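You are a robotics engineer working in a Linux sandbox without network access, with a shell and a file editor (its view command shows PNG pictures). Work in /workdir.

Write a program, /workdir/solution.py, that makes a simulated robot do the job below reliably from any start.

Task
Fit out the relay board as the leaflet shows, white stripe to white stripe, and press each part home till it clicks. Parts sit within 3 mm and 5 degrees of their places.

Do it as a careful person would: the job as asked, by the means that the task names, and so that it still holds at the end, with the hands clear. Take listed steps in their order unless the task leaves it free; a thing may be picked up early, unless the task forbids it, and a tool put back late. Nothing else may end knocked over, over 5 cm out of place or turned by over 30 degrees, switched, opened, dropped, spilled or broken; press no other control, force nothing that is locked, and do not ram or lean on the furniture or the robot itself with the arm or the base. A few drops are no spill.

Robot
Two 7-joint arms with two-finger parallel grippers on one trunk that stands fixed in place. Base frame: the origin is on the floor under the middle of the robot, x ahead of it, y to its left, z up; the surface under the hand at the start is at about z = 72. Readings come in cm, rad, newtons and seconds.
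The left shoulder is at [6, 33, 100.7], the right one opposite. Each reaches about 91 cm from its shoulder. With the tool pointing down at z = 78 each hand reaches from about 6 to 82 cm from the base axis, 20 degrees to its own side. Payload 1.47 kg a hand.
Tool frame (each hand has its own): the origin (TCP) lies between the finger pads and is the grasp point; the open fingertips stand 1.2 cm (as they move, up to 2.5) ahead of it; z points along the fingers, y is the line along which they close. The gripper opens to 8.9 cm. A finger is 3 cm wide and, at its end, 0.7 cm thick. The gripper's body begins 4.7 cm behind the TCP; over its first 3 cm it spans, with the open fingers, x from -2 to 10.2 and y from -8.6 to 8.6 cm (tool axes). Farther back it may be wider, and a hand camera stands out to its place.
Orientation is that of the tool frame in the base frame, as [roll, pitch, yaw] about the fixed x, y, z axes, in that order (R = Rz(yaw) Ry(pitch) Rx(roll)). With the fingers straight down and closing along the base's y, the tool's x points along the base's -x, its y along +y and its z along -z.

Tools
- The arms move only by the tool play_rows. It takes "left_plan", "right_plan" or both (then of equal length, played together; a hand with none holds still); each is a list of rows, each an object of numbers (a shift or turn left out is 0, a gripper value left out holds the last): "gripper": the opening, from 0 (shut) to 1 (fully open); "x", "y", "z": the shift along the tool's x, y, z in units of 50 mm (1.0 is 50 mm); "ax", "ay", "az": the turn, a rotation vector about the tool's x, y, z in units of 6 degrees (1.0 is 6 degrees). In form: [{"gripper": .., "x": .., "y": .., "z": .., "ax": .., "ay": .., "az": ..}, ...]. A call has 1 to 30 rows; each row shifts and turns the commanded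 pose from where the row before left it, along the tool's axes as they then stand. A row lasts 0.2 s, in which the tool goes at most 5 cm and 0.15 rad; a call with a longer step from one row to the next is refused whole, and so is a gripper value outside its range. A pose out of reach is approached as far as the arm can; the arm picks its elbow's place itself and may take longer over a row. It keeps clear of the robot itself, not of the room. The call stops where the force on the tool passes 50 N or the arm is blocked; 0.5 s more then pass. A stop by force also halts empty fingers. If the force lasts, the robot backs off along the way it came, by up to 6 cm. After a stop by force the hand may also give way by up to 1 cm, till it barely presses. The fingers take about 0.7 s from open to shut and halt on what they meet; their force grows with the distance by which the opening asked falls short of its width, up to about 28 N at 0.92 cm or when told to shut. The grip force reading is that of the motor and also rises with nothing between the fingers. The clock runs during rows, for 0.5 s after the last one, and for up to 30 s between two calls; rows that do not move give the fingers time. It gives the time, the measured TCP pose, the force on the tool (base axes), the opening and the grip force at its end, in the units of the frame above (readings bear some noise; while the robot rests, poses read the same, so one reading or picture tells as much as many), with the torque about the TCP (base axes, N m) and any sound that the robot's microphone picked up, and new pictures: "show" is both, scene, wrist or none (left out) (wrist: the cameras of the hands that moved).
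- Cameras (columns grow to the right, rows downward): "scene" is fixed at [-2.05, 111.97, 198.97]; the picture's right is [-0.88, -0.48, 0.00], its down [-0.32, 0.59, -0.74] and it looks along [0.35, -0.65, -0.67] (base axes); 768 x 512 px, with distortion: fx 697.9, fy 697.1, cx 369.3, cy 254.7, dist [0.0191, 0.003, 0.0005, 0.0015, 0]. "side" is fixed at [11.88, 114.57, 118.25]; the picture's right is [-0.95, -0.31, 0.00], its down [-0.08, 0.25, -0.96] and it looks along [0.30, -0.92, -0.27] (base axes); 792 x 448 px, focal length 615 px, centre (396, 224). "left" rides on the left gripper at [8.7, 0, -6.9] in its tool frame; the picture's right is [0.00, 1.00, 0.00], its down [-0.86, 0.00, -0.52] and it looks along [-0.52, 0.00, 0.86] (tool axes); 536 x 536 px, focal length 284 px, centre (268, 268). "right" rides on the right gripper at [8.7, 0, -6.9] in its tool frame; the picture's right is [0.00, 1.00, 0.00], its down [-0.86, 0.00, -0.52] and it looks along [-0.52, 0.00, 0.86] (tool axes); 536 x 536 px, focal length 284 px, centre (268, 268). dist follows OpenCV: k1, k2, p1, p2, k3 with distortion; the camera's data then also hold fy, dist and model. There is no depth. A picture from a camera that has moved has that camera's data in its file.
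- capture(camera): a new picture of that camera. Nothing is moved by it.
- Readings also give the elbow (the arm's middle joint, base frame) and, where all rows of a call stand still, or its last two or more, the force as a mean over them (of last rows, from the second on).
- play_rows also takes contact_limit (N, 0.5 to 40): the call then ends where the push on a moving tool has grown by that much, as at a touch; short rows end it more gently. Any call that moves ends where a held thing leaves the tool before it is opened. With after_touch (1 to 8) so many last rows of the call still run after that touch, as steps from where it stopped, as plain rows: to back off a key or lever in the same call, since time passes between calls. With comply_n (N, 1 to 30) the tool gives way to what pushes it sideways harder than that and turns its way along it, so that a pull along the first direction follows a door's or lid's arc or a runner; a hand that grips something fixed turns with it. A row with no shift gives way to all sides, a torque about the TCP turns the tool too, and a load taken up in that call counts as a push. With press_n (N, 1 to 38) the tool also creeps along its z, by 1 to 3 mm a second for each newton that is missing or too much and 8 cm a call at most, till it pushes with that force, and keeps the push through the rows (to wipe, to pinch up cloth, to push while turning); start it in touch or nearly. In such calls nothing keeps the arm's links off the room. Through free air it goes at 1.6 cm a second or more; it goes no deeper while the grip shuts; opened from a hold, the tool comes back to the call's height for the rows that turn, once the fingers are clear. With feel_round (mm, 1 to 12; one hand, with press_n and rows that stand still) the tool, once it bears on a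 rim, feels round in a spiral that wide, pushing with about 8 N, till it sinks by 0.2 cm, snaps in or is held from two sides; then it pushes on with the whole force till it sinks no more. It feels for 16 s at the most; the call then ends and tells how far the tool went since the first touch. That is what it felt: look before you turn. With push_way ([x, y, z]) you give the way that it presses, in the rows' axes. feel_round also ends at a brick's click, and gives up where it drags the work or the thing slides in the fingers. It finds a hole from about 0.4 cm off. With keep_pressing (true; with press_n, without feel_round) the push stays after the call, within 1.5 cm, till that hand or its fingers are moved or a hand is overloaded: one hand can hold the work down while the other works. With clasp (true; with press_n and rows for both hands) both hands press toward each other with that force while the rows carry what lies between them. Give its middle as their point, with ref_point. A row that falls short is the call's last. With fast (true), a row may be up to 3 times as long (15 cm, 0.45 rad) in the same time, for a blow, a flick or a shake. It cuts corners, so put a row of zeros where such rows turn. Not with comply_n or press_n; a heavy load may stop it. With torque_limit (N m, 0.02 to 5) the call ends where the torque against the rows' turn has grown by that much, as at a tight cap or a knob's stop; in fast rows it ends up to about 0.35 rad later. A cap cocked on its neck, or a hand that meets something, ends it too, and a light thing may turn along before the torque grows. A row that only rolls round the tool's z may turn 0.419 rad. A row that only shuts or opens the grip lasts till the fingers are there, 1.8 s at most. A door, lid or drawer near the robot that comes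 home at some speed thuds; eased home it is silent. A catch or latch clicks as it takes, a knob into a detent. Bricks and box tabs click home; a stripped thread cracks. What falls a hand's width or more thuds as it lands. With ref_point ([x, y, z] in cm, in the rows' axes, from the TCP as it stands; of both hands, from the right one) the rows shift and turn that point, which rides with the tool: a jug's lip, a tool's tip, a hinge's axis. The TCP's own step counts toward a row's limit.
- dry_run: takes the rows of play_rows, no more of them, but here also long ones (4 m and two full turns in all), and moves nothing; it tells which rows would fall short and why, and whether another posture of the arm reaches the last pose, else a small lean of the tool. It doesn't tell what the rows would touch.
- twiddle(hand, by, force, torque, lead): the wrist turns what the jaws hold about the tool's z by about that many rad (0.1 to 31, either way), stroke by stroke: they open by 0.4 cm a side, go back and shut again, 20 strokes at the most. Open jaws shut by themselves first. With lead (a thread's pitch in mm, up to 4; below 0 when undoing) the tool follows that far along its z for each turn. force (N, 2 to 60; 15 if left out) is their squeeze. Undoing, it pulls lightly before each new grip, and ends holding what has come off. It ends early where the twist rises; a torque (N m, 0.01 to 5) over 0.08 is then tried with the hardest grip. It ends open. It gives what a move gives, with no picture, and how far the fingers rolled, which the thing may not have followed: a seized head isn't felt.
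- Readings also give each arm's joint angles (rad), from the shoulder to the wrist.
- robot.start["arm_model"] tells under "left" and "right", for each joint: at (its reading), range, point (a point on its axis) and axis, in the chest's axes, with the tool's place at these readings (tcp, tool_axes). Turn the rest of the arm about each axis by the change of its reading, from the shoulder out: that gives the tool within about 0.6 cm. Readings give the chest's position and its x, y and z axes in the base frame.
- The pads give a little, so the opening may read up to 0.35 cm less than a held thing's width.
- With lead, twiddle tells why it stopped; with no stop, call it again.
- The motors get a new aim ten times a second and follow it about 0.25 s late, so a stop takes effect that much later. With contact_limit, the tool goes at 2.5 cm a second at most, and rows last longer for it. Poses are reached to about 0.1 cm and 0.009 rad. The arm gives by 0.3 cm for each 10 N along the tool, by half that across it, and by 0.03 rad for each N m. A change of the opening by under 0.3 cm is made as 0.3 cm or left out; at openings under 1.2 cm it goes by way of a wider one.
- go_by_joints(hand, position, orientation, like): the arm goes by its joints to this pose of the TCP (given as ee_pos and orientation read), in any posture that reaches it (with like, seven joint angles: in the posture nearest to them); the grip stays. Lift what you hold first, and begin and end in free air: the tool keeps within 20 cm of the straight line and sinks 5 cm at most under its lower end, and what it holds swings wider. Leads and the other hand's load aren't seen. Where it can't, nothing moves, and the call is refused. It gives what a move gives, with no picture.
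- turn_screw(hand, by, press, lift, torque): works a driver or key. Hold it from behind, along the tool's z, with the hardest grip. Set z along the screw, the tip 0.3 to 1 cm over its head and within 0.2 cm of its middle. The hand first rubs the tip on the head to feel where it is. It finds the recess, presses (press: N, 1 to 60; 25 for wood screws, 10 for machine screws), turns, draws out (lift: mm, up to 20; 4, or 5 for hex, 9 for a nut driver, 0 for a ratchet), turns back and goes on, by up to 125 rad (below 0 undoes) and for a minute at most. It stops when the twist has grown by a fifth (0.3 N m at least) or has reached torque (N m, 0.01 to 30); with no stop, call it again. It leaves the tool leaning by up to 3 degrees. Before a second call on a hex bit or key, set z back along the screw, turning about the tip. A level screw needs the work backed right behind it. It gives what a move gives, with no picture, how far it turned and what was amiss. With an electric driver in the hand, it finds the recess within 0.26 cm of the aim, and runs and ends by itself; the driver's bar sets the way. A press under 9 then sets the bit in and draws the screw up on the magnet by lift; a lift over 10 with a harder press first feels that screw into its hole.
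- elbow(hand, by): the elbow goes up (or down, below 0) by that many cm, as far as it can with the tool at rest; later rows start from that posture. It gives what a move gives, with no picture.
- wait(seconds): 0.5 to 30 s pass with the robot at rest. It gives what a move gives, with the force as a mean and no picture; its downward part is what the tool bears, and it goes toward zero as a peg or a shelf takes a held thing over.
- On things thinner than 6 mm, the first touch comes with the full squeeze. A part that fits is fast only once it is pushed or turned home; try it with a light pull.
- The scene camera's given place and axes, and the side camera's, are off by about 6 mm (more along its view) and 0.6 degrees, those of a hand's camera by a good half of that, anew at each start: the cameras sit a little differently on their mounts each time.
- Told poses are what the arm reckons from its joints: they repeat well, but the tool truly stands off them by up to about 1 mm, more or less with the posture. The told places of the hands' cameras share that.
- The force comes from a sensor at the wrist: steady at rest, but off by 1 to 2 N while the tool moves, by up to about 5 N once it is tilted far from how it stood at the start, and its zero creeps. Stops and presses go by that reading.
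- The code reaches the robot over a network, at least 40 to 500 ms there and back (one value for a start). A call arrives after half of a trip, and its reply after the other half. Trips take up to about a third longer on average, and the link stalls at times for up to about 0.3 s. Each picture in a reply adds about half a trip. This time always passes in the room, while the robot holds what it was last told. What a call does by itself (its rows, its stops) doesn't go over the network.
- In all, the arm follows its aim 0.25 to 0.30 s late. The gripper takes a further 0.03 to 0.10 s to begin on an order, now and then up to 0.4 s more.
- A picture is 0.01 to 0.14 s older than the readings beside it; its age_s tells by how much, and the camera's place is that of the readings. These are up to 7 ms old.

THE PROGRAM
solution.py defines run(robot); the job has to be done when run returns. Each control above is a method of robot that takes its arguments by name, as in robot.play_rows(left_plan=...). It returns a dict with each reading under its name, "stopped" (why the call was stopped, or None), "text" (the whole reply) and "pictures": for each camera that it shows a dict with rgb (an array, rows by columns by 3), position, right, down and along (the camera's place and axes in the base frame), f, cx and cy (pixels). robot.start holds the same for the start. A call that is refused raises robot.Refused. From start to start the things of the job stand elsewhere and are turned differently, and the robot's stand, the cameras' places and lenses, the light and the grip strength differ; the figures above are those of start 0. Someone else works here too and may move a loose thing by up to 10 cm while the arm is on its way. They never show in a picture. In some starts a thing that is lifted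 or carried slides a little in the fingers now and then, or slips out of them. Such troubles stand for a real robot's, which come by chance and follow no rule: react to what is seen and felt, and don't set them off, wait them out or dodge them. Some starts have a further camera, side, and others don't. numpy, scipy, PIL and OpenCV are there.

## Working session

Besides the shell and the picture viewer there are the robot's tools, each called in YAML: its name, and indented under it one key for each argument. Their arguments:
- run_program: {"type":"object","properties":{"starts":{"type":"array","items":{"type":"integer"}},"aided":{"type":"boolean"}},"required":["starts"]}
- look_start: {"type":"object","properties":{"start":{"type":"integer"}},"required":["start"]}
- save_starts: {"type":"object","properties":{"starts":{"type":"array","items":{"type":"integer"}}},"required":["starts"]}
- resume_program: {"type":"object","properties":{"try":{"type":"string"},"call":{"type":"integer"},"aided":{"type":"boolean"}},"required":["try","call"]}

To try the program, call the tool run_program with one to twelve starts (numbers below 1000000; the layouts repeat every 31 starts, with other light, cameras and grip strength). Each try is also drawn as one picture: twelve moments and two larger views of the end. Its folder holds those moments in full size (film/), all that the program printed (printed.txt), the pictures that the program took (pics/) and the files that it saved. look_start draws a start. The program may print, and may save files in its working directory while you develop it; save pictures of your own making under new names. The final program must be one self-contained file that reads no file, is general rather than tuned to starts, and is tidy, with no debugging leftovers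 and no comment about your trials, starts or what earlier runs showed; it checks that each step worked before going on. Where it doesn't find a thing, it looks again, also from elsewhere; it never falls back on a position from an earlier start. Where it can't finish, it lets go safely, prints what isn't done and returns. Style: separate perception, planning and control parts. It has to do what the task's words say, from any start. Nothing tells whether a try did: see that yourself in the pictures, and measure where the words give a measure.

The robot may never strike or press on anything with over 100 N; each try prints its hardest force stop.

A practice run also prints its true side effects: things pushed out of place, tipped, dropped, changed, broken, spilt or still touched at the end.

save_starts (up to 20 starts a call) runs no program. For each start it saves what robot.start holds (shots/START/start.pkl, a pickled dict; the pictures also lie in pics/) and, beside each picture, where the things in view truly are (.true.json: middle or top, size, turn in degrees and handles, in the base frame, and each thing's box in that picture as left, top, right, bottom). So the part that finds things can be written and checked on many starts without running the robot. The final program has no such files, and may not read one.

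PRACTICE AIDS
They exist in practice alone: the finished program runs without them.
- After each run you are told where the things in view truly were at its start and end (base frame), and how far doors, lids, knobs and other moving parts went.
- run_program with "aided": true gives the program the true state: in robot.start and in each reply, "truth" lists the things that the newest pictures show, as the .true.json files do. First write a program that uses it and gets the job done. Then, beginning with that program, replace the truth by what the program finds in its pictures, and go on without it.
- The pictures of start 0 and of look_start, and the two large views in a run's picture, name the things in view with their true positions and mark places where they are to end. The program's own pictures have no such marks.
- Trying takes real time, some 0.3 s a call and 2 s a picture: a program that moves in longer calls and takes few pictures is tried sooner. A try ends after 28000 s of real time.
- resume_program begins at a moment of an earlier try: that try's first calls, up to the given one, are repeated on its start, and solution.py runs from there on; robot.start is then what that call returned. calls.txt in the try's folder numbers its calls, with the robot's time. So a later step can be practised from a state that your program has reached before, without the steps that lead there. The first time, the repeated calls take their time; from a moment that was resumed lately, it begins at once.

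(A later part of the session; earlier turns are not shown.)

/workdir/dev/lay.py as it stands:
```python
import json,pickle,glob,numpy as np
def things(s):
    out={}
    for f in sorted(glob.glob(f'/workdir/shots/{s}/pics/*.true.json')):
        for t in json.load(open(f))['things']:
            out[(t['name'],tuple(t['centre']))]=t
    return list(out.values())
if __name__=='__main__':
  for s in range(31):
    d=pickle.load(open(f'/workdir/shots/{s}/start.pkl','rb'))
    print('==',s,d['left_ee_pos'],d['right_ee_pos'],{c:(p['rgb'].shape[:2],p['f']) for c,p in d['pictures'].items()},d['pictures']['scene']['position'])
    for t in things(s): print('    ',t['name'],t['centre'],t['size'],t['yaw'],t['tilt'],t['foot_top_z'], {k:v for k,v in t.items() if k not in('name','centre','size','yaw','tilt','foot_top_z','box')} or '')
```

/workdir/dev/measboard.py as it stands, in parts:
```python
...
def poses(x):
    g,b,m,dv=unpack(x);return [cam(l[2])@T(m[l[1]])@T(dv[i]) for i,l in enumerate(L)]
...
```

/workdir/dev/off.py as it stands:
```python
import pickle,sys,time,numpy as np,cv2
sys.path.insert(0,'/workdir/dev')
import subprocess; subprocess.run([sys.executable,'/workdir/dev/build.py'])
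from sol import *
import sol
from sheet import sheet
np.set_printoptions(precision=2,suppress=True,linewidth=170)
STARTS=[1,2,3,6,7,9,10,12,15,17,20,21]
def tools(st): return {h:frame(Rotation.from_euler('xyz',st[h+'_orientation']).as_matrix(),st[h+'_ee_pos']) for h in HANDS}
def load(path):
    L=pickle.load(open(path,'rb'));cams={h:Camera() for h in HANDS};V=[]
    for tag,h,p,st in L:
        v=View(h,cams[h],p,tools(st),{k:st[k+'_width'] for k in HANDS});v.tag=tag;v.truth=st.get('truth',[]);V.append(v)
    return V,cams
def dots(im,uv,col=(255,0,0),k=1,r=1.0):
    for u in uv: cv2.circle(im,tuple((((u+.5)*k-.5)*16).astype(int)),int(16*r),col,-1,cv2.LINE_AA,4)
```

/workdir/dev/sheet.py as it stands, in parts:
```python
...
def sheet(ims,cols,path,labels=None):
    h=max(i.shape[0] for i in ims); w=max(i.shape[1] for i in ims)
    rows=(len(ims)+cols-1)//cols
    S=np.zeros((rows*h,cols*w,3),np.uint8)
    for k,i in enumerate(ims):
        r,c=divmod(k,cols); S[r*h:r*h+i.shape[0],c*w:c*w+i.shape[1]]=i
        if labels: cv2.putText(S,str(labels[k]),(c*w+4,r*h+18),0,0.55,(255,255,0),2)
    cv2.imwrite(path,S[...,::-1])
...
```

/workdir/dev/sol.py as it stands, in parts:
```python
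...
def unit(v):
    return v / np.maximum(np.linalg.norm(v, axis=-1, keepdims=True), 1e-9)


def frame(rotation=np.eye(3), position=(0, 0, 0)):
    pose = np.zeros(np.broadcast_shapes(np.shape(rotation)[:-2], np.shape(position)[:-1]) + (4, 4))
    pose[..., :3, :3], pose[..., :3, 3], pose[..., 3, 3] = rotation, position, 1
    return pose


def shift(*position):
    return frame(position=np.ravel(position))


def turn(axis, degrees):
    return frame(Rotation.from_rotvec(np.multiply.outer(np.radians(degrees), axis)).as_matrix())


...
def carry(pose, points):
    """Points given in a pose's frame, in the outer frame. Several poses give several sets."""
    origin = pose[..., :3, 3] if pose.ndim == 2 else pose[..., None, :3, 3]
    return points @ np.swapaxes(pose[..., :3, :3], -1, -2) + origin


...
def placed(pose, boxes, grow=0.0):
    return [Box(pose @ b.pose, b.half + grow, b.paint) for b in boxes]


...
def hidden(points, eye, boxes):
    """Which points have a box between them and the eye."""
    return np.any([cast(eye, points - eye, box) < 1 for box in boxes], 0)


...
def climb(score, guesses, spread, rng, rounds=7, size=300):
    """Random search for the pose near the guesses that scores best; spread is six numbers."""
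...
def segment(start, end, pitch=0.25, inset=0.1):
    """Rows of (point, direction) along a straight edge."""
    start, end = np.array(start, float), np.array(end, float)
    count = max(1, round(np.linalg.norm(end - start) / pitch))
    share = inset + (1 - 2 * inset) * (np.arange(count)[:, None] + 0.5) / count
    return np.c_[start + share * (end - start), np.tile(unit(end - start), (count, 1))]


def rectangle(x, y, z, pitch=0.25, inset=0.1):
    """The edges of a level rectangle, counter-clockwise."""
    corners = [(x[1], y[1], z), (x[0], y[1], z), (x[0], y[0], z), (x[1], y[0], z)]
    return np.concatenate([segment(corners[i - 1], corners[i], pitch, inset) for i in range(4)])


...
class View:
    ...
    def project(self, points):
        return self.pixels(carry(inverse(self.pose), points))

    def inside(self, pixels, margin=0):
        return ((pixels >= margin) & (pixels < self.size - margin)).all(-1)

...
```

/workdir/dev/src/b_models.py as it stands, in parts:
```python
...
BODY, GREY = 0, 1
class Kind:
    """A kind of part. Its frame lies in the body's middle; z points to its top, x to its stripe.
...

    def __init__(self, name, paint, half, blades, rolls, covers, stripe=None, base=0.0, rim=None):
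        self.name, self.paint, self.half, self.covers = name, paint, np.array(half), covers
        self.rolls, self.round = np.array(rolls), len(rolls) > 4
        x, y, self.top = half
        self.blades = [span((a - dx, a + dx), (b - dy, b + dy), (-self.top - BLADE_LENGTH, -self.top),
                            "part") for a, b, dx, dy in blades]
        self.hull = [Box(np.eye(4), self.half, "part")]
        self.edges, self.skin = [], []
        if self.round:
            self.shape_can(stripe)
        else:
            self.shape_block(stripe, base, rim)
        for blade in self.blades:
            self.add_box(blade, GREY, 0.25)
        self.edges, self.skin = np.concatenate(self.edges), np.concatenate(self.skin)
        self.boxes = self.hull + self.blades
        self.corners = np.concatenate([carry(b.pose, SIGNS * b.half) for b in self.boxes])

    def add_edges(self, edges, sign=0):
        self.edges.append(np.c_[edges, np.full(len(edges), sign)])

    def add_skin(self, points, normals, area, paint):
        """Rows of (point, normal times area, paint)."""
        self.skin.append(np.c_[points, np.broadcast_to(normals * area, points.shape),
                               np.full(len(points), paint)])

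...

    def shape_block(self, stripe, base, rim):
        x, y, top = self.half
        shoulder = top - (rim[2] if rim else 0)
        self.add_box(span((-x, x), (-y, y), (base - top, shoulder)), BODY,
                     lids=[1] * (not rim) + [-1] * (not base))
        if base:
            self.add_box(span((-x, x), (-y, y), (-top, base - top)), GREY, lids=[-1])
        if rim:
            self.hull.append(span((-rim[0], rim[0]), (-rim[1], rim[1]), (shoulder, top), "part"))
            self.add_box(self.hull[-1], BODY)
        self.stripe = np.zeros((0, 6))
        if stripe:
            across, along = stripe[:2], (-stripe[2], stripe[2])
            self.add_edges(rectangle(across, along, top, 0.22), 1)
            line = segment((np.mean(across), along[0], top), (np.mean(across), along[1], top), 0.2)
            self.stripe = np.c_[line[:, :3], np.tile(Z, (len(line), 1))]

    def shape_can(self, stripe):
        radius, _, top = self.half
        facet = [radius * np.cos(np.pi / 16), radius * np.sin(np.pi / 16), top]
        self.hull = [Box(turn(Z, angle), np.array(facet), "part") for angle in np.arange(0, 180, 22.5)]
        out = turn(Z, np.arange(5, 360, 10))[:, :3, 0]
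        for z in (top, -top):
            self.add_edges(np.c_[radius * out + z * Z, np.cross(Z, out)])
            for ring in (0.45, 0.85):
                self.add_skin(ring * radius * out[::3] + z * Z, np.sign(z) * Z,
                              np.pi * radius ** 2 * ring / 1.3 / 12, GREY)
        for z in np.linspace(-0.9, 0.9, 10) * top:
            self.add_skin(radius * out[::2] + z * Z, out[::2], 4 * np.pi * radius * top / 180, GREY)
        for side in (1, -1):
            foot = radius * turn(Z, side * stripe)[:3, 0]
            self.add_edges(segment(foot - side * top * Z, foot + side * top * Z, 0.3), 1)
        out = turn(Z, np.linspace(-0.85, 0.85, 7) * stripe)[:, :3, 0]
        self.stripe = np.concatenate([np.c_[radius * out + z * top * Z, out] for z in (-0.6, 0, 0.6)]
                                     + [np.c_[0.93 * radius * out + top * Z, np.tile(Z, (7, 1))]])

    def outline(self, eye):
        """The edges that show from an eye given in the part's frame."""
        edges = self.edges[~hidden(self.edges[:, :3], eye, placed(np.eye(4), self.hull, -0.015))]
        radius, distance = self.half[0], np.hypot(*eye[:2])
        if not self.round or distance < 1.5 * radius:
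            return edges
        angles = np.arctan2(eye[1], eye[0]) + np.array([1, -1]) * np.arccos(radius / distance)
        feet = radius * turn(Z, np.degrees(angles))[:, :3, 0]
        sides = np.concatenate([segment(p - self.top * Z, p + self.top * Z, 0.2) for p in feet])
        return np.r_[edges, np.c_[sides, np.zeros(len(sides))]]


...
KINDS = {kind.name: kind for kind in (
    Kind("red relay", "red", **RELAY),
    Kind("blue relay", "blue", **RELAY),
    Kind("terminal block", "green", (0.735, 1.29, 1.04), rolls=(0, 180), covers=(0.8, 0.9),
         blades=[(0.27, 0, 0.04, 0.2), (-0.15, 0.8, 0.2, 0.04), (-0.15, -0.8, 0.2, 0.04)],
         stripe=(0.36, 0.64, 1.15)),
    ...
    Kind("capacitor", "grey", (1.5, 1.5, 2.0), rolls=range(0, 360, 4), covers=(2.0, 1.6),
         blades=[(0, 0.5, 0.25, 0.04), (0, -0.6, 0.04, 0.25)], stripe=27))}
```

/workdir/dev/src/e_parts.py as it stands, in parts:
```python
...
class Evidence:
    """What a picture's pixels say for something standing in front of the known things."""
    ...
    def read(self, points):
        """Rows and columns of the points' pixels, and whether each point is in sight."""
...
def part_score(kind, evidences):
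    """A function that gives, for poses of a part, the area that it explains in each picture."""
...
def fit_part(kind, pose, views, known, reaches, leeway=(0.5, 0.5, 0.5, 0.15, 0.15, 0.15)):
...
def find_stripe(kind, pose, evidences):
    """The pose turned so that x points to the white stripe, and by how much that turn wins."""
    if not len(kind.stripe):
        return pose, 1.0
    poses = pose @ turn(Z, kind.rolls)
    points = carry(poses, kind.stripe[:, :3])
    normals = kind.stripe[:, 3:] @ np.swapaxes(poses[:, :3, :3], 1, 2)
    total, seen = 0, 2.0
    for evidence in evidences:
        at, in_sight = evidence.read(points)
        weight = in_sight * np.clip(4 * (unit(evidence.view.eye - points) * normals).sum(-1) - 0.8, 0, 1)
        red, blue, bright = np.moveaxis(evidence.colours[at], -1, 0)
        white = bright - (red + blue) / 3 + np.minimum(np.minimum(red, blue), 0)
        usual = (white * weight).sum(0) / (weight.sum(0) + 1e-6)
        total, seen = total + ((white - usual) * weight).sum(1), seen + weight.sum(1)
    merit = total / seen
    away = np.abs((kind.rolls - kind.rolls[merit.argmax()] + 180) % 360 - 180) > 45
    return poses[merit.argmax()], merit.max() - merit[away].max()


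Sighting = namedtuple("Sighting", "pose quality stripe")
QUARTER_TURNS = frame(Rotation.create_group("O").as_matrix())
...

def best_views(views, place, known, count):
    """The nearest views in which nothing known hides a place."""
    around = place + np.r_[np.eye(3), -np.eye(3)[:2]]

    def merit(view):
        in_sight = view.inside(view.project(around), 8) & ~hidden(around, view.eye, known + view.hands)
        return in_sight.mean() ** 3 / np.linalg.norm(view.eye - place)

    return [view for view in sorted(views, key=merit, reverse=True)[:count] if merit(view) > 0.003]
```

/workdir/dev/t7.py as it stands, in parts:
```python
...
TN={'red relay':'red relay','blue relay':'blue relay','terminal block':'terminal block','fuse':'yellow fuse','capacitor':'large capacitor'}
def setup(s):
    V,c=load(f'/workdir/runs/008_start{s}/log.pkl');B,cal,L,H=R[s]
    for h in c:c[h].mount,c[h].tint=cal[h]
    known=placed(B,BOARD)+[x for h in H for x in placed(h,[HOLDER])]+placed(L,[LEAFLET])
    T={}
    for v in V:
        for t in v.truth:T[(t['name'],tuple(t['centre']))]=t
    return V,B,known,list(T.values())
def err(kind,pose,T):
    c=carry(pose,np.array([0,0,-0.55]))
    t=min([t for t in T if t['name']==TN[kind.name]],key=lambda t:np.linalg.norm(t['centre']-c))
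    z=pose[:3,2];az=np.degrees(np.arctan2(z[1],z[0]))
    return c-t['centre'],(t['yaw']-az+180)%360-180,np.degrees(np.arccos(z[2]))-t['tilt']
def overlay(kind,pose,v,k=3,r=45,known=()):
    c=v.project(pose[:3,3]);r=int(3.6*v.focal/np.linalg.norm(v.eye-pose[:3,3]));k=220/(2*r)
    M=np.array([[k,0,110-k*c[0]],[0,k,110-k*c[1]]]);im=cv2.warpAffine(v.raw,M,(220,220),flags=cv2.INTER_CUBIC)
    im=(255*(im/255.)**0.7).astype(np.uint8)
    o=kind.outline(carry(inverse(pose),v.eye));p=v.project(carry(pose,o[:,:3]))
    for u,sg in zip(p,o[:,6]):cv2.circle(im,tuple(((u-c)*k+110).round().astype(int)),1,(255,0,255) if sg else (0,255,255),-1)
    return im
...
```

View /workdir/dev/a.png

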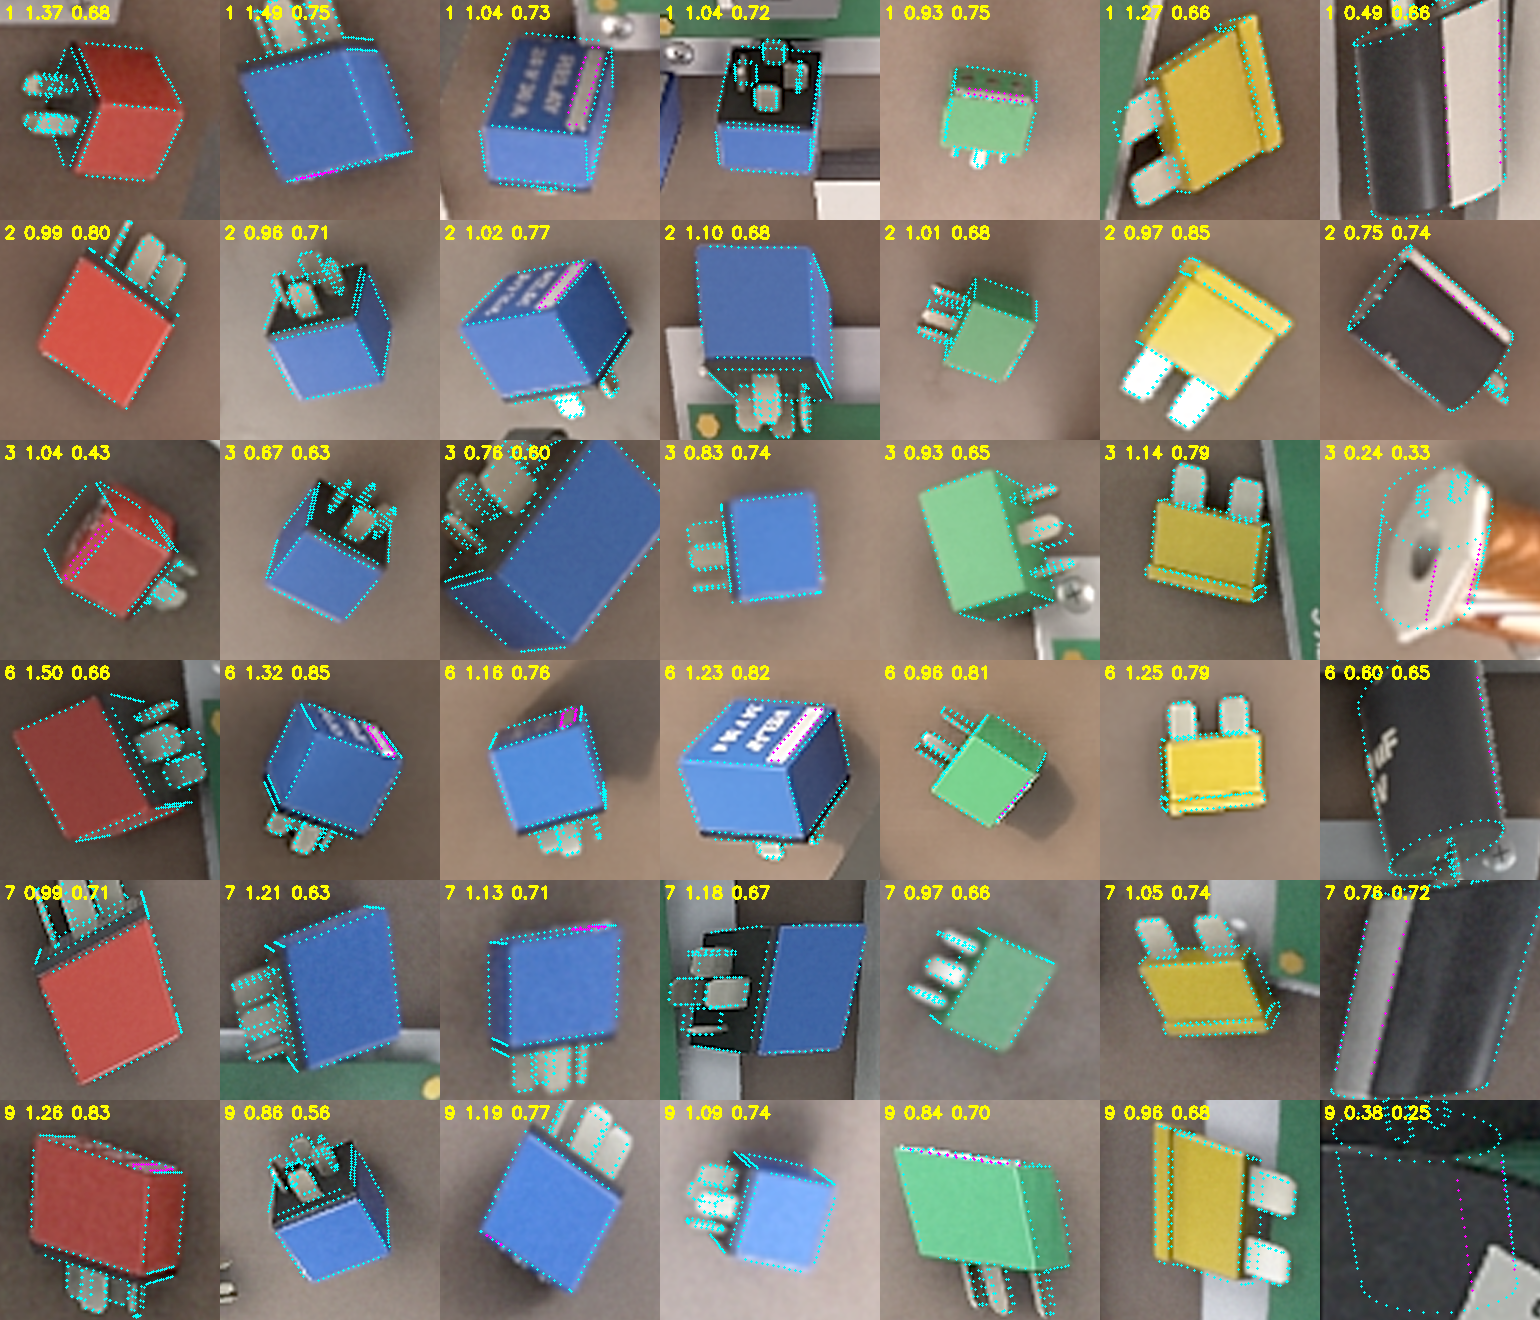

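```bash
cd /workdir/dev; python - <<'E'
s=open('src/e_parts.py').read()
a=s.index('Sighting = namedtuple');b=s.index('def best_views')
s=s[:a]+'''Sighting = namedtuple("Sighting", "pose fill support stripe")
QUARTER_TURNS = frame(Rotation.create_group("O").as_matrix())
RESTING_TURNS = (turn(Z, np.arange(0, 360, 15))[:, None] @ np.r_[
    turn(Y, 90) @ turn(Z, np.arange(0, 360, 90)), turn(Y, np.array([0, 180]))]).reshape(-1, 4, 4)
NUDGE = np.array([0.3, 0.3, 0.3, 0.1, 0.1, 0.1])


class Finder:
    """Finds the pose of a part that is near a place in some views."""

    def __init__(self, kind, place, views, known, table, rng):
        self.kind, self.views, self.known, self.table, self.rng = kind, views, known, table, rng
        self.evidences = [Evidence(view, known, table, place) for view in views]
        self.areas = part_score(kind, self.evidences)

    def score(self, poses):
        sunk = self.table - 0.1 - carry(poses, self.kind.corners)[..., 2].min(1)
        return self.areas(poses).mean(0) - 5 * np.maximum(sunk, 0)

    def polish(self, pose):
        """The sighting that results from laying the outline on the edges near a pose."""
        for reaches in ((4, 2.5), (2, 1.5)):
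            pose, stripe = find_stripe(self.kind, pose, self.evidences)
            pose, _, support = fit_part(self.kind, pose, self.views, self.known, reaches)
        fill = self.areas(pose[None])[:, 0] / (4 * self.kind.half[1] * self.kind.top)
        return Sighting(pose, fill, support, stripe)

    def near(self, pose):
        """The sighting near a known pose."""
        found, _ = climb(self.score, pose[None], NUDGE, self.rng, 6, 120)
        return max(map(self.polish, (pose, found)), key=merit)

    def anyhow(self, place):
        """The sighting near a place, whichever way the part lies."""
        guesses = shift(place) @ RESTING_TURNS
        guesses = frame(position=self.rng.normal(size=(len(guesses), 3)) * 0.5) @ guesses
        pose, _ = climb(self.score, guesses, 2 * NUDGE, self.rng, 5, 120)
        rivals = np.r_[pose @ QUARTER_TURNS, shift(pose[:3, 3]) @ RESTING_TURNS]
        axes = rivals[:, :3, 2]
        sector = np.round(np.arctan2(axes[:, 1], axes[:, 0]) * 4 / np.pi) % 8
        sector = np.where(np.abs(axes[:, 2]) > 0.7, 9 + np.sign(axes[:, 2]), sector)
        firsts = [climb(self.score, rivals[sector == s], NUDGE, self.rng, 3, 60) for s in set(sector)]
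        firsts.sort(key=lambda found: -found[1])
        finals = [climb(self.score, p[None], 0.7 * NUDGE, self.rng, 4, 80)[0] for p, _ in firsts[:3]]
        best = max(map(self.polish, finals), key=merit)
        flips = best.pose @ turn(X, 180) @ turn(Z, self.kind.rolls)
        return max(best, self.polish(flips[self.score(flips).argmax()]), key=merit)


def merit(sighting):
    return sighting.fill.mean() + sighting.support


def best_views(views, place, known, count):
    """Near views, from different sides, in which nothing known hides a place."""
    around = place + np.r_[np.eye(3), -np.eye(3)[:2]]
    worth, chosen = np.zeros(len(views)), []
    for i, view in enumerate(views):
        in_sight = view.inside(view.project(around), 8) & ~hidden(around, view.eye, known + view.hands)
        worth[i] = in_sight.mean() ** 3 / np.linalg.norm(view.eye - place)
    rays = unit(np.array([view.eye for view in views]) - place)
    while len(chosen) < count and worth.max() > 0.002:
        chosen.append(worth.argmax())
        worth *= np.minimum(1, np.linalg.norm(rays - rays[chosen[-1]], axis=1) / 0.6)
    return [views[i] for i in chosen]
'''
s=s.replace("merit = total / seen","whiteness = total / seen").replace("kind.rolls[merit.argmax()]","kind.rolls[whiteness.argmax()]").replace("return poses[merit.argmax()], merit.max() - merit[away].max()","return poses[whiteness.argmax()], whiteness.max() - whiteness[away].max()")
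open('src/e_parts.py','w').write(s)
E
cat > t8.py <<'E'
from t7 import *
ims=[];lab=[];kind=KINDS['capacitor']
for s in map(int,sys.argv[1:]):
    V,B,known,T=setup(s);rng=np.random.default_rng(0);t0=time.time()
    vs=[v for v in V if v.tag=='cap']
    if len(vs)<2: continue
    p=np.array([t['centre'] for t in T if 'capac' in t['name']][0])+rng.normal(size=3)*0.4
    for pair in itertools.combinations(vs,2):
        F=Finder(kind,p,list(pair),known,72.0,rng);g=F.anyhow(p);e=err(kind,g.pose,T)
        print(s,e[0],'%.0f %.0f'%e[1:],g.fill,'%.2f %.2f'%(g.support,g.stripe),g.pose[:3,0],end=' | ')
    print('%.1f'%(time.time()-t0))
    F=Finder(kind,p,vs,known,72.0,rng);g=F.anyhow(p)
    for v,E in zip(vs,F.evidences):
        ims.append(overlay(kind,g.pose,v));lab.append(s)
        w=copy.copy(v);w.raw=np.zeros_like(v.raw);m=E.support('grey');w.raw[E.low[1]:E.low[1]+m.shape[0],E.low[0]:E.low[0]+m.shape[1]]=((m[...,None]+1)/2)**(1/.7)*255
        ims.append(overlay(kind,g.pose,w));lab.append('')
    while len(ims)%6: ims.append(ims[-1]*0);lab.append('')
sheet(ims,6,'a.png',lab)
E
python t8.py 1 2 3 6 7 9 10 12 17 20 21
```

```text
1 [ 0.03  0.19 -0.07] 90 -1 [0.53 0.58] 0.70 0.89 [ 0.04 -0.17  0.98] | 1 [-0.03  0.22 -0.06] 92 3 [0.5  0.44] 0.71 0.60 [-0.05 -0.18  0.98] | 1 [-0.03  0.2  -0.04] 90 1 [0.58 0.43] 0.65 0.64 [-0.01 -0.15  0.99] | 1.3
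2 [ 0.17  0.09 -0.23] 179 2 [0.77 0.9 ] 0.67 0.42 [-0.62 -0.78 -0.  ] | 2 [ 0.16 -0.   -0.14] 176 8 [0.78 0.41] 0.61 0.68 [-0.57 -0.82 -0.  ] | 2 [ 0.1   0.07 -0.22] 180 2 [0.85 0.43] 0.74 0.73 [-0.62 -0.78  0.01] | 1.2
3 [ 0.09 -0.09 -0.21] 89 3 [0.57 0.67] 0.58 0.87 [0.03 0.52 0.85] | 3 [-0.05  0.02 -0.14] 90 -0 [0.58 0.56] 0.70 0.72 [0.08 0.55 0.83] | 3 [-0.06 -0.06 -0.15] 90 -0 [0.67 0.57] 0.65 1.06 [0.08 0.51 0.86] | 1.3
6 [ 0.25  0.01 -0.32] 3 -6 [0.42 0.79] 0.67 0.87 [-0.99 -0.16  0.01] | 6 [ 0.16  0.03 -0.2 ] 1 -3 [0.41 0.53] 0.60 0.27 [-0.98 -0.2   0.  ] | 6 [ 0.11  0.11 -0.24] 1 -7 [0.76 0.54] 0.55 0.62 [-0.98 -0.19  0.02] | 1.3
7 [ 0.19 -0.15 -0.21] 179 -2 [0.78 0.63] 0.65 0.26 [0.99 0.15 0.04] | 7 [-0.02  0.47 -0.1 ] -180 0 [0.83 0.59] 0.49 0.00 [0.99 0.13 0.05] | 7 [ 0.03 -0.07 -0.13] -179 3 [0.52 0.62] 0.76 0.31 [0.99 0.12 0.01] | 1.3
9 [-0.05 -0.08 -0.19] -180 0 [0.58 0.56] 0.74 0.47 [ 0.05 -1.   -0.01] | 9 [-0.03  0.06 -0.19] -180 -0 [0.54 0.4 ] 0.69 0.21 [ 0.05 -0.99 -0.12] | 9 [-0.05 -0.   -0.14] -180 -1 [0.61 0.41] 0.71 0.26 [ 0.05 -1.    0.01] | 1.3
10 [ 0.02  0.04 -0.25] 129 4 [0.52 0.55] 0.59 0.41 [ 0.95 -0.    0.31] | 10 [-0.1 -0.1  0. ] 131 9 [0.47 0.51] 0.54 0.13 [0.98 0.   0.19] | 10 [-0.08  0.07 -0.16] 130 4 [0.52 0.49] 0.64 0.51 [ 0.98 -0.01  0.21] | 1.3
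12 [-0.11 -0.06  0.01] 179 2 [0.64 0.75] 0.73 0.57 [-1.   -0.09 -0.  ] | 12 [-0.13  0.31 -0.35] 180 -0 [0.56 0.63] 0.59 0.05 [-0.98 -0.07 -0.17] | 12 [-0.1   0.06 -0.05] -180 -2 [0.71 0.57] 0.64 0.47 [-1.   -0.06  0.  ] | 1.2
17 [ 0.11  0.09 -0.15] -180 2 [0.74 0.73] 0.57 0.11 [ 0.26 -0.03  0.96] | 17 [ 0.01  0.17 -0.2 ] -180 -1 [0.69 0.75] 0.72 0.30 [ 0.96 -0.28  0.02] | 17 [-0.04  0.11 -0.11] -180 1 [0.67 0.79] 0.70 0.41 [ 0.96 -0.28 -0.01] | 1.2
20 [ 0.16 -0.08 -0.05] 179 1 [0.68 0.76] 0.58 0.15 [ 0.73 -0.21  0.65] | 20 [ 0.57  1.69 -0.19] 0 -1 [0.66 0.63] 0.50 0.21 [ 0.95 -0.3   0.02] | 20 [ 0.04 -0.03 -0.1 ] 180 3 [0.74 0.7 ] 0.65 0.35 [ 0.96 -0.29  0.01] | 1.2
```

View /workdir/dev/a.png

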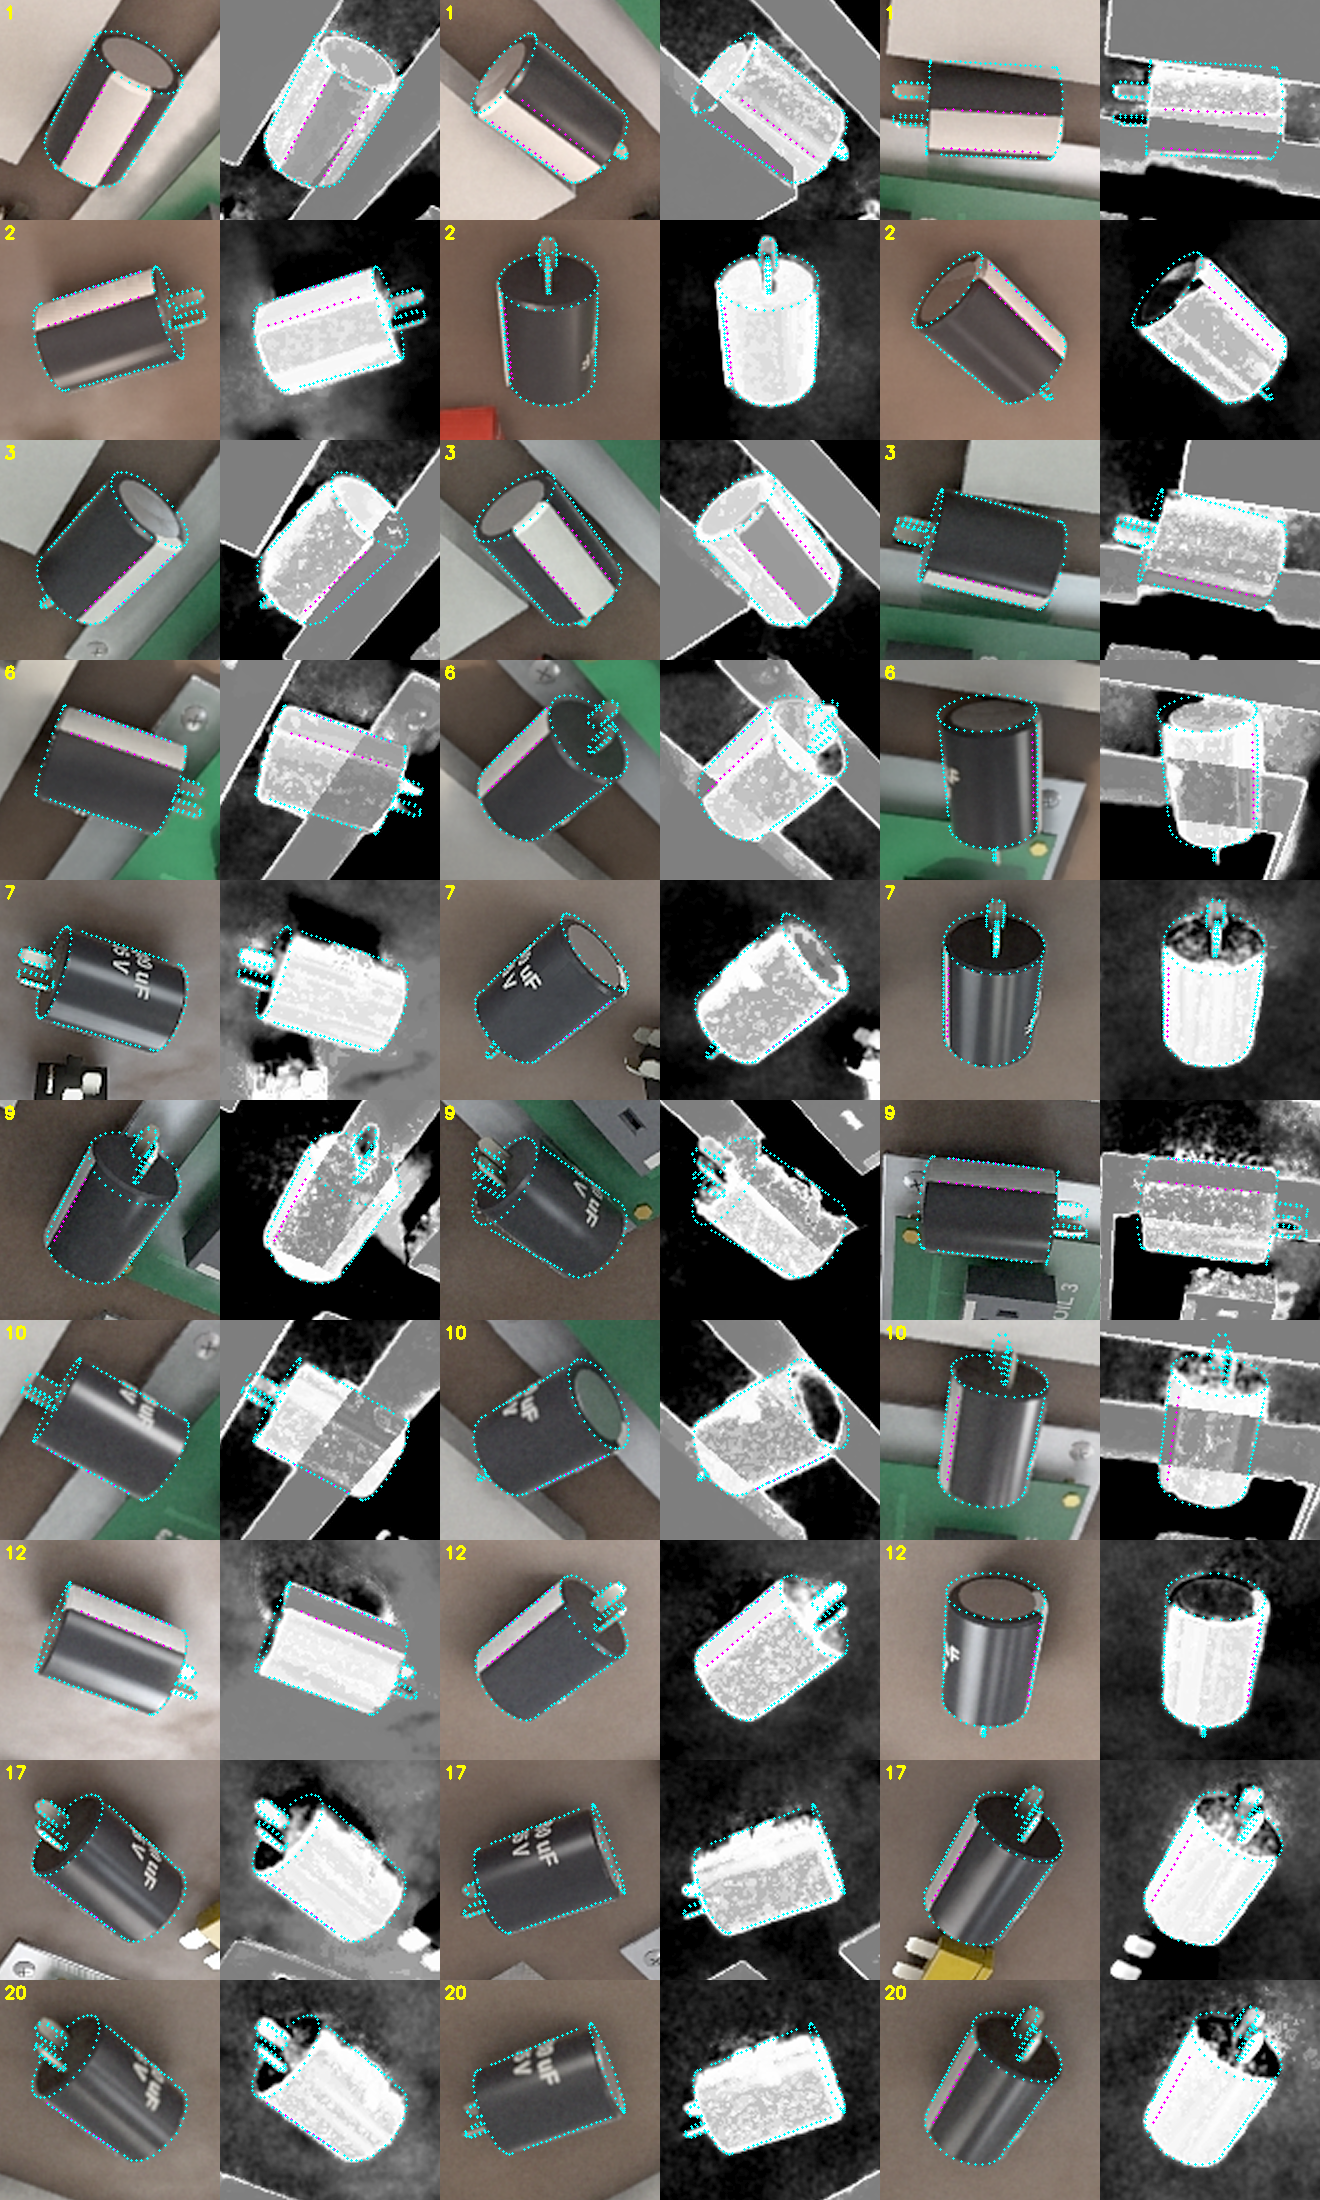

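```bash
cd /workdir/dev; python - <<'E'
from lay import *
print({t['name']:t['size'] for t in things(0)})
print({t['name']:t['size'] for t in things(2)})
E
cat > t9.py <<'E'
from t7 import *
V,c=load('/workdir/runs/006_start0/log.pkl')
print([(i,v.tag,v.hand) for i,v in enumerate(V)])
V7,c=load('/workdir/runs/007_start0/log.pkl')
print([(i,v.tag,v.hand) for i,v in enumerate(V7)])
ims=[];lab=[]
kind=KINDS['capacitor']
for s,i in ((1,0),(12,2),(2,0),(12,1),(1,2),(3,1)):
    V,B,known,T=setup(s);v=[v for v in V if v.tag=='cap'][i]
    p=np.array([t['centre'] for t in T if 'capac' in t['name']][0]);c=v.project(p);r=52;k=5
    M=np.array([[k,0,r*k-k*c[0]],[0,k,r*k-k*c[1]]]);im=cv2.warpAffine(v.raw,M,(2*r*k,2*r*k),flags=cv2.INTER_CUBIC)
    ims.append((255*(im/255.)**0.6).astype(np.uint8))
sheet(ims,3,'a.png')
E
python t9.py
```

```text
{'red relay': [2.8, 2.8, 3.8], 'blue relay': [2.8, 2.8, 3.8], 'terminal block': [2.6, 1.5, 3.2], 'yellow fuse': [3.0, 1.2, 3.3], 'large capacitor': [3.0, 3.0, 5.1], 'right parts holder': [11.0, 12.5, 1.6], 'left parts holder': [11.0, 12.5, 1.6]}
{'red relay': [2.8, 2.8, 3.8], 'blue relay': [2.8, 2.8, 3.8], 'terminal block': [2.6, 1.5, 3.2], 'yellow fuse': [3.0, 1.2, 3.3], 'large capacitor': [3.0, 3.0, 5.1], 'right parts holder': [11.0, 12.5, 1.6], 'left parts holder': [11.0, 12.5, 1.6], 'new coil': [4.4, 5.0, 5.0]}
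[(0, 'board', 'left'), (1, 'board', 'left'), (2, 'board', 'left'), (3, 'board', 'left'), (4, 'board', 'left'), (5, 'board', 'left'), (6, 'board', 'left'), (7, 'board', 'left'), (8, 'board', 'left'), (9, 'board', 'left'), (10, 'board', 'left'), (11, 'relay', 'left'), (12, 'relay', 'left'), (13, 'relay', 'left'), (14, 'relay', 'left'), (15, 'relay', 'left'), (16, 'relay', 'left'), (17, 'fuse', 'left'), (18, 'fuse', 'left'), (19, 'fuse', 'left'), (20, 'fuse', 'left'), (21, 'fuse', 'left'), (22, 'fuse', 'left'), (23, 'term', 'left'), (24, 'term', 'left'), (25, 'term', 'left'), (26, 'term', 'left'), (27, 'term', 'left'), (28, 'term', 'left'), (29, 'board', 'right'), (30, 'board', 'right'), (31, 'board', 'right'), (32, 'board', 'right'), (33, 'board', 'right'), (34, 'board', 'right'), (35, 'fing', 'right'), (36, 'fing', 'right'), (37, 'fing', 'right'), (38, 'fing', 'right')]
[(0, 'pre', 'left'), (1, 'grasp', 'left'), (2, 'look', 'right'), (3, 'look', 'left'), (4, 'at', 'right'), (5, 'at', 'left'), (6, 'held', 'right'), (7, 'held', 'left'), (8, 'away', 'left'), (9, 'hover', 'right'), (10, 'touch', 'right'), (11, 'felt', 'right'), (12, 'after', 'right'), (13, 'pre', 'left'), (14, 'grasp', 'left'), (15, 'look', 'right'), (16, 'look', 'left'), (17, 'at', 'right'), (18, 'at', 'left'), (19, 'held', 'right'), (20, 'held', 'left'), (21, 'away', 'left'), (22, 'hover', 'right'), (23, 'touch', 'right'), (24, 'felt', 'right'), (25, 'after', 'right')]
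```

View /workdir/dev/a.png

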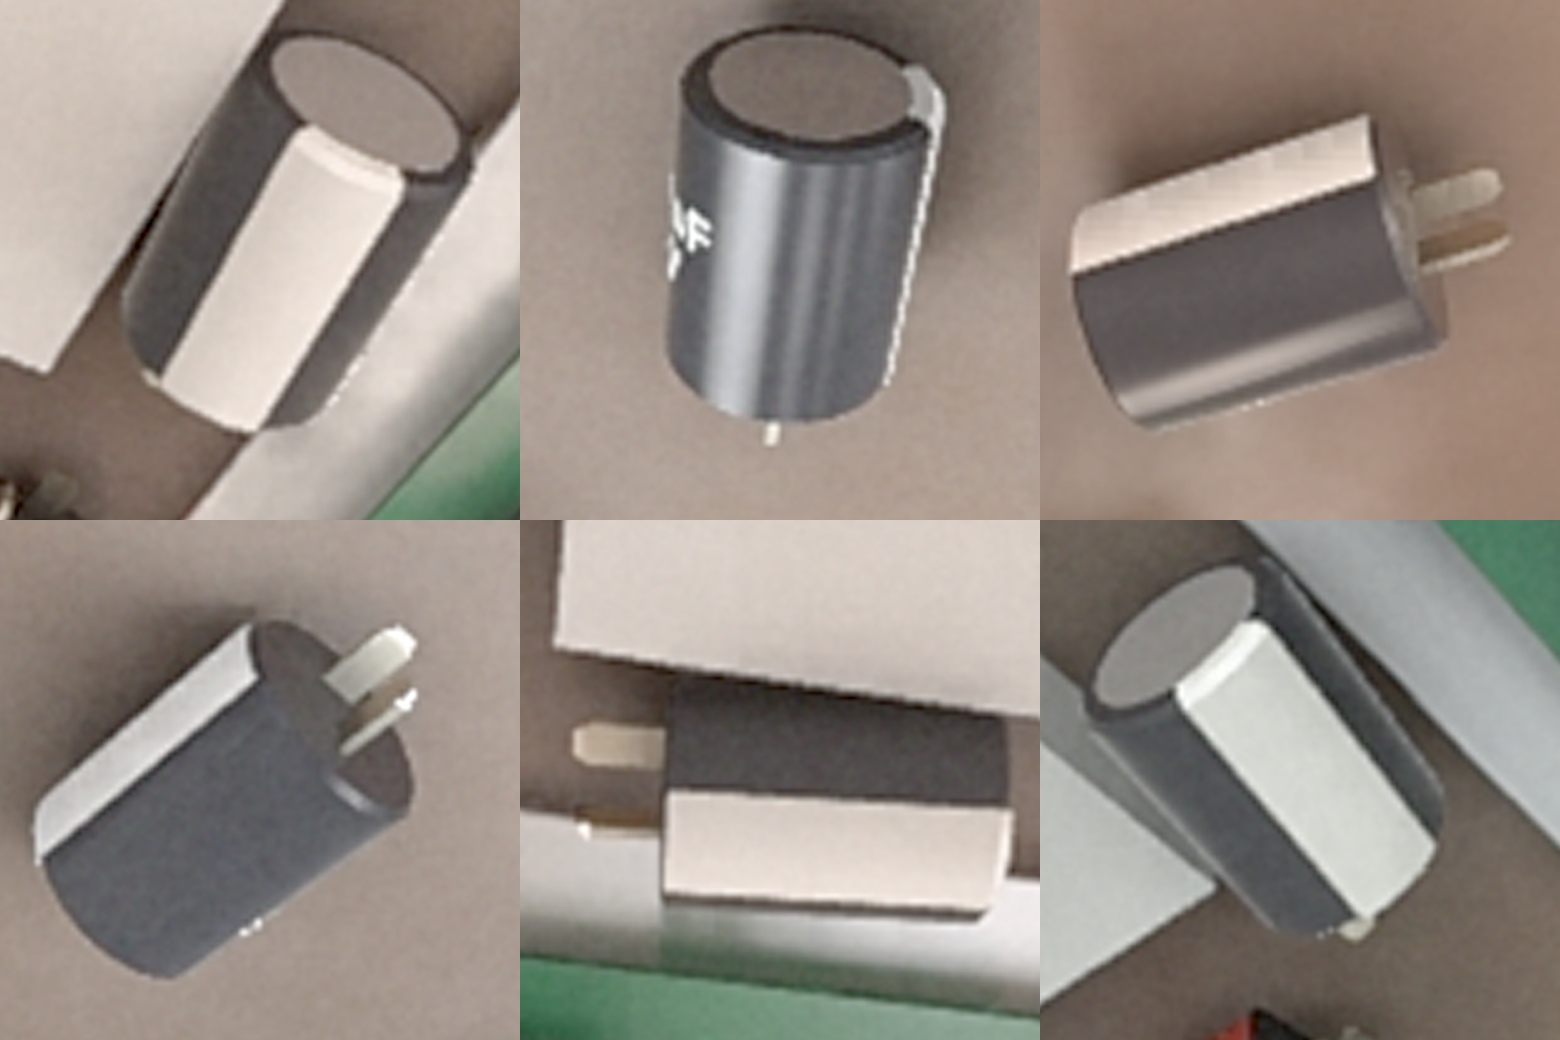

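```bash
cd /workdir/dev; python - <<'E'
s=open('src/b_models.py').read()
a=s.index('    def shape_can(');b=s.index('    def outline(self')
s=s[:a]+'''    def shape_can(self, stripe, chamfer, disc):
        radius, _, top = self.half
        facet = [radius * np.cos(np.pi / 16), radius * np.sin(np.pi / 16), top]
        self.hull = [Box(turn(Z, angle), np.array(facet), "part") for angle in np.arange(0, 180, 22.5)]
        out = turn(Z, np.arange(5, 360, 10))[:, :3, 0]
        for ring, z, sign in ((radius, -top, 0), (radius - chamfer, top - chamfer, 0), (disc, top, 1)):
            self.add_edges(np.c_[ring * out + z * Z, np.cross(Z, out)], sign)
        for ring, z, area in ((0.4 * radius, -top, 0.2), (0.8 * radius, -top, 0.39), (radius, top, 0.15)):
            self.add_skin(ring * out[::3] + z * Z, np.sign(z) * Z, area, GREY)
        for z in np.linspace(-0.9, 0.9, 10) * top:
            self.add_skin(radius * out[::2] + z * Z, out[::2], 4 * np.pi * radius * top / 180, GREY)
        for side in (1, -1):
            foot = radius * turn(Z, side * stripe)[:3, 0]
            self.add_edges(segment(foot - side * top * Z, foot + side * top * Z, 0.25), 1)
        out = turn(Z, np.linspace(-0.85, 0.85, 7) * stripe)[:, :3, 0]
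        self.stripe = np.concatenate([np.c_[radius * out + z * top * Z, out] for z in (-0.6, 0, 0.6)]
                                     + [np.c_[(radius + disc) / 2 * out + top * Z, unit(out / 3 + Z)]])

'''+s[b:]
s=s.replace("self.shape_can(stripe)","self.shape_can(**details)").replace("self.shape_block(stripe, base, rim)","self.shape_block(**details)")
s=s.replace("covers, stripe=None, base=0.0, rim=None):","covers, **details):").replace("def shape_block(self, stripe, base, rim):","def shape_block(self, stripe=None, base=0.0, rim=None):")
s=s.replace("stripe=27))","stripe=31, chamfer=0.04, disc=1.27))")
s=s.replace('''        edges = self.edges[~hidden(self.edges[:, :3], eye, placed(np.eye(4), self.hull, -0.015))]
''','''        core = placed(np.eye(4), self.hull, -0.06 if self.round else -0.015)
        edges = self.edges[~hidden(self.edges[:, :3], eye, core)]
''')
open('src/b_models.py','w').write(s)
E
cat > t10.py <<'E'
from t7 import *
import os
if not os.path.exists('inst.pkl'):
  I=[]
  for s in STARTS:
    V,B,known,T=setup(s);rng=np.random.default_rng(0)
    V=[v for v in V if v.tag!='start']
    for kind in KINDS.values():
        for t in T:
            if t['name']!=TN[kind.name]:continue
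            p=np.array(t['centre']);vs=best_views(V,p,known,5)
            vs=[v for v in vs if np.linalg.norm(v.eye-p)<30]
            if len(vs)<3: continue
            g=Finder(kind,p,vs,known,72.0,rng).anyhow(p);e=err(kind,g.pose,T)
            ok=np.linalg.norm(e[0])<0.3 and g.support>0.55
            print(s,kind.name,len(vs),e[0],'%.0f %.0f'%e[1:],'%.2f %.2f'%(g.support,g.stripe),ok) if not ok else 0
            if ok: I.append((kind.name,g.pose,vs,known,g.stripe,t))
  pickle.dump(I,open('inst.pkl','wb'))
I=pickle.load(open('inst.pkl','rb'))
def relay(p): return Kind('r','blue',(p[0],p[0],p[1]),rolls=(0,90,180,270),covers=(1,1),base=p[2],stripe=(p[3],p[4],p[5]),blades=[(0.87,0,0.04,0.315),(0,0.84,0.315,0.04),(0,-0.84,0.315,0.04),(-0.7,0,0.315,0.04)])
def term(p): return Kind('t','green',p[:3],rolls=(0,180),covers=(1,1),stripe=p[3:6],blades=[(0.27,0,0.04,0.2),(-0.15,0.8,0.2,0.04),(-0.15,-0.8,0.2,0.04)])
def fuse(p): return Kind('f','yellow',p[:3],rolls=(0,180),covers=(1,1),rim=p[3:6],blades=[(0,0.8,0.04,0.4),(0,-0.8,0.04,0.4)])
def cap(p): return Kind('c','grey',(p[0],p[0],p[1]),rolls=range(0,360,4),covers=(1,1),stripe=p[2]*50,chamfer=p[3],disc=p[4],blades=[(0,0.5,0.25,0.04),(0,-0.6,0.04,0.25)])
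for nm,mk,p in (('relay',relay,[1.39,1.34,.26,.79,1.21,1.15]),('term',term,[.735,1.29,1.04,.36,.64,1.15]),('fuse',fuse,[.45,1.44,1.1,.58,1.5,.35]),('capa',cap,[1.5,2.0,.62,.04,1.27])):
    J=[list(i) for i in I if nm in i[0]];J.sort(key=lambda i:-i[4]);J=J[:12];p=np.array(p)
    def ev(p,upd=False):
        k=mk(tuple(p));tot=0
        for j in J:
            f=fit_part(k,j[1],j[2],[],(2,1.5));tot+=f.support
            if upd:j[1]=f.pose
        return tot/len(J)
    for it in range(2):
        for i in range(len(p)):
            d=np.array([-.06,-.03,0,.03,.06]);y=[ev(p+np.eye(len(p))[i]*x) for x in d]
            a,b,c=np.polyfit(d,y,2);p[i]+=np.clip(-b/2/a,-.06,.06) if a<0 else d[np.argmax(y)]
        print(nm,len(J),np.round(p,3).tolist(),'%.3f'%ev(p,True),'z err',np.mean([carry(j[1],np.array([0,0,-.55]))[2]-j[5]['centre'][2] for j in J]).round(3),flush=True)
E
time python t10.py
```

```text
10 blue relay 3 [-0.06  0.01 -0.  ] 0 1 0.53 0.00 False
relay 12 [1.377, 1.34, 0.247, 0.73, 1.205, 1.21] 0.728 z err 0.007
relay 12 [1.376, 1.339, 0.247, 0.714, 1.201, 1.206] 0.729 z err 0.013
term 2 [0.723, 1.294, 1.044, 0.38, 0.636, 1.166] 0.751 z err -0.022
term 2 [0.724, 1.293, 1.045, 0.38, 0.639, 1.172] 0.753 z err -0.023
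fuse 4 [0.39, 1.44, 1.079, 0.604, 1.484, 0.375] 0.776 z err 0.041
fuse 4 [0.395, 1.437, 1.078, 0.599, 1.472, 0.38] 0.778 z err 0.046
capa 10 [1.477, 1.985, 0.571, 0.079, 1.21] 0.664 z err -0.027
capa 10 [1.487, 1.996, 0.511, 0.139, 1.15] 0.690 z err -0.042
real	1m1.986s
user	1m1.682s
sys	0m0.452s
```

```bash
cd /workdir/dev; python - <<'E'
s=open('t10.py').read()
s=s.replace("for nm,mk,p in (('relay',relay,[1.39,1.34,.26,.79,1.21,1.15]),('term',term,[.735,1.29,1.04,.36,.64,1.15]),('fuse',fuse,[.45,1.44,1.1,.58,1.5,.35]),('capa',cap,[1.5,2.0,.62,.04,1.27])):","for nm,mk,p in (('capa',cap,[1.487,1.996,.51,.13,1.15]),):").replace("range(2)","range(4)")
s+='''
k=mk(tuple(p));ims=[]
for j in J[:10]:
    for v in j[2][:3]: ims.append(cv2.resize(overlay(k,j[1],v),None,fx=1.2,fy=1.2))
sheet(ims[:18],6,'a.png')
'''
open('t10b.py','w').write(s)
E
python t10b.py
```

```text
capa 10 [1.485, 1.988, 0.541, 0.181, 1.18] 0.689 z err -0.051
capa 10 [1.488, 1.984, 0.538, 0.241, 1.173] 0.702 z err -0.048
capa 10 [1.488, 1.986, 0.542, 0.181, 1.176] 0.701 z err -0.047
capa 10 [1.486, 1.987, 0.542, 0.236, 1.173] 0.702 z err -0.042
```

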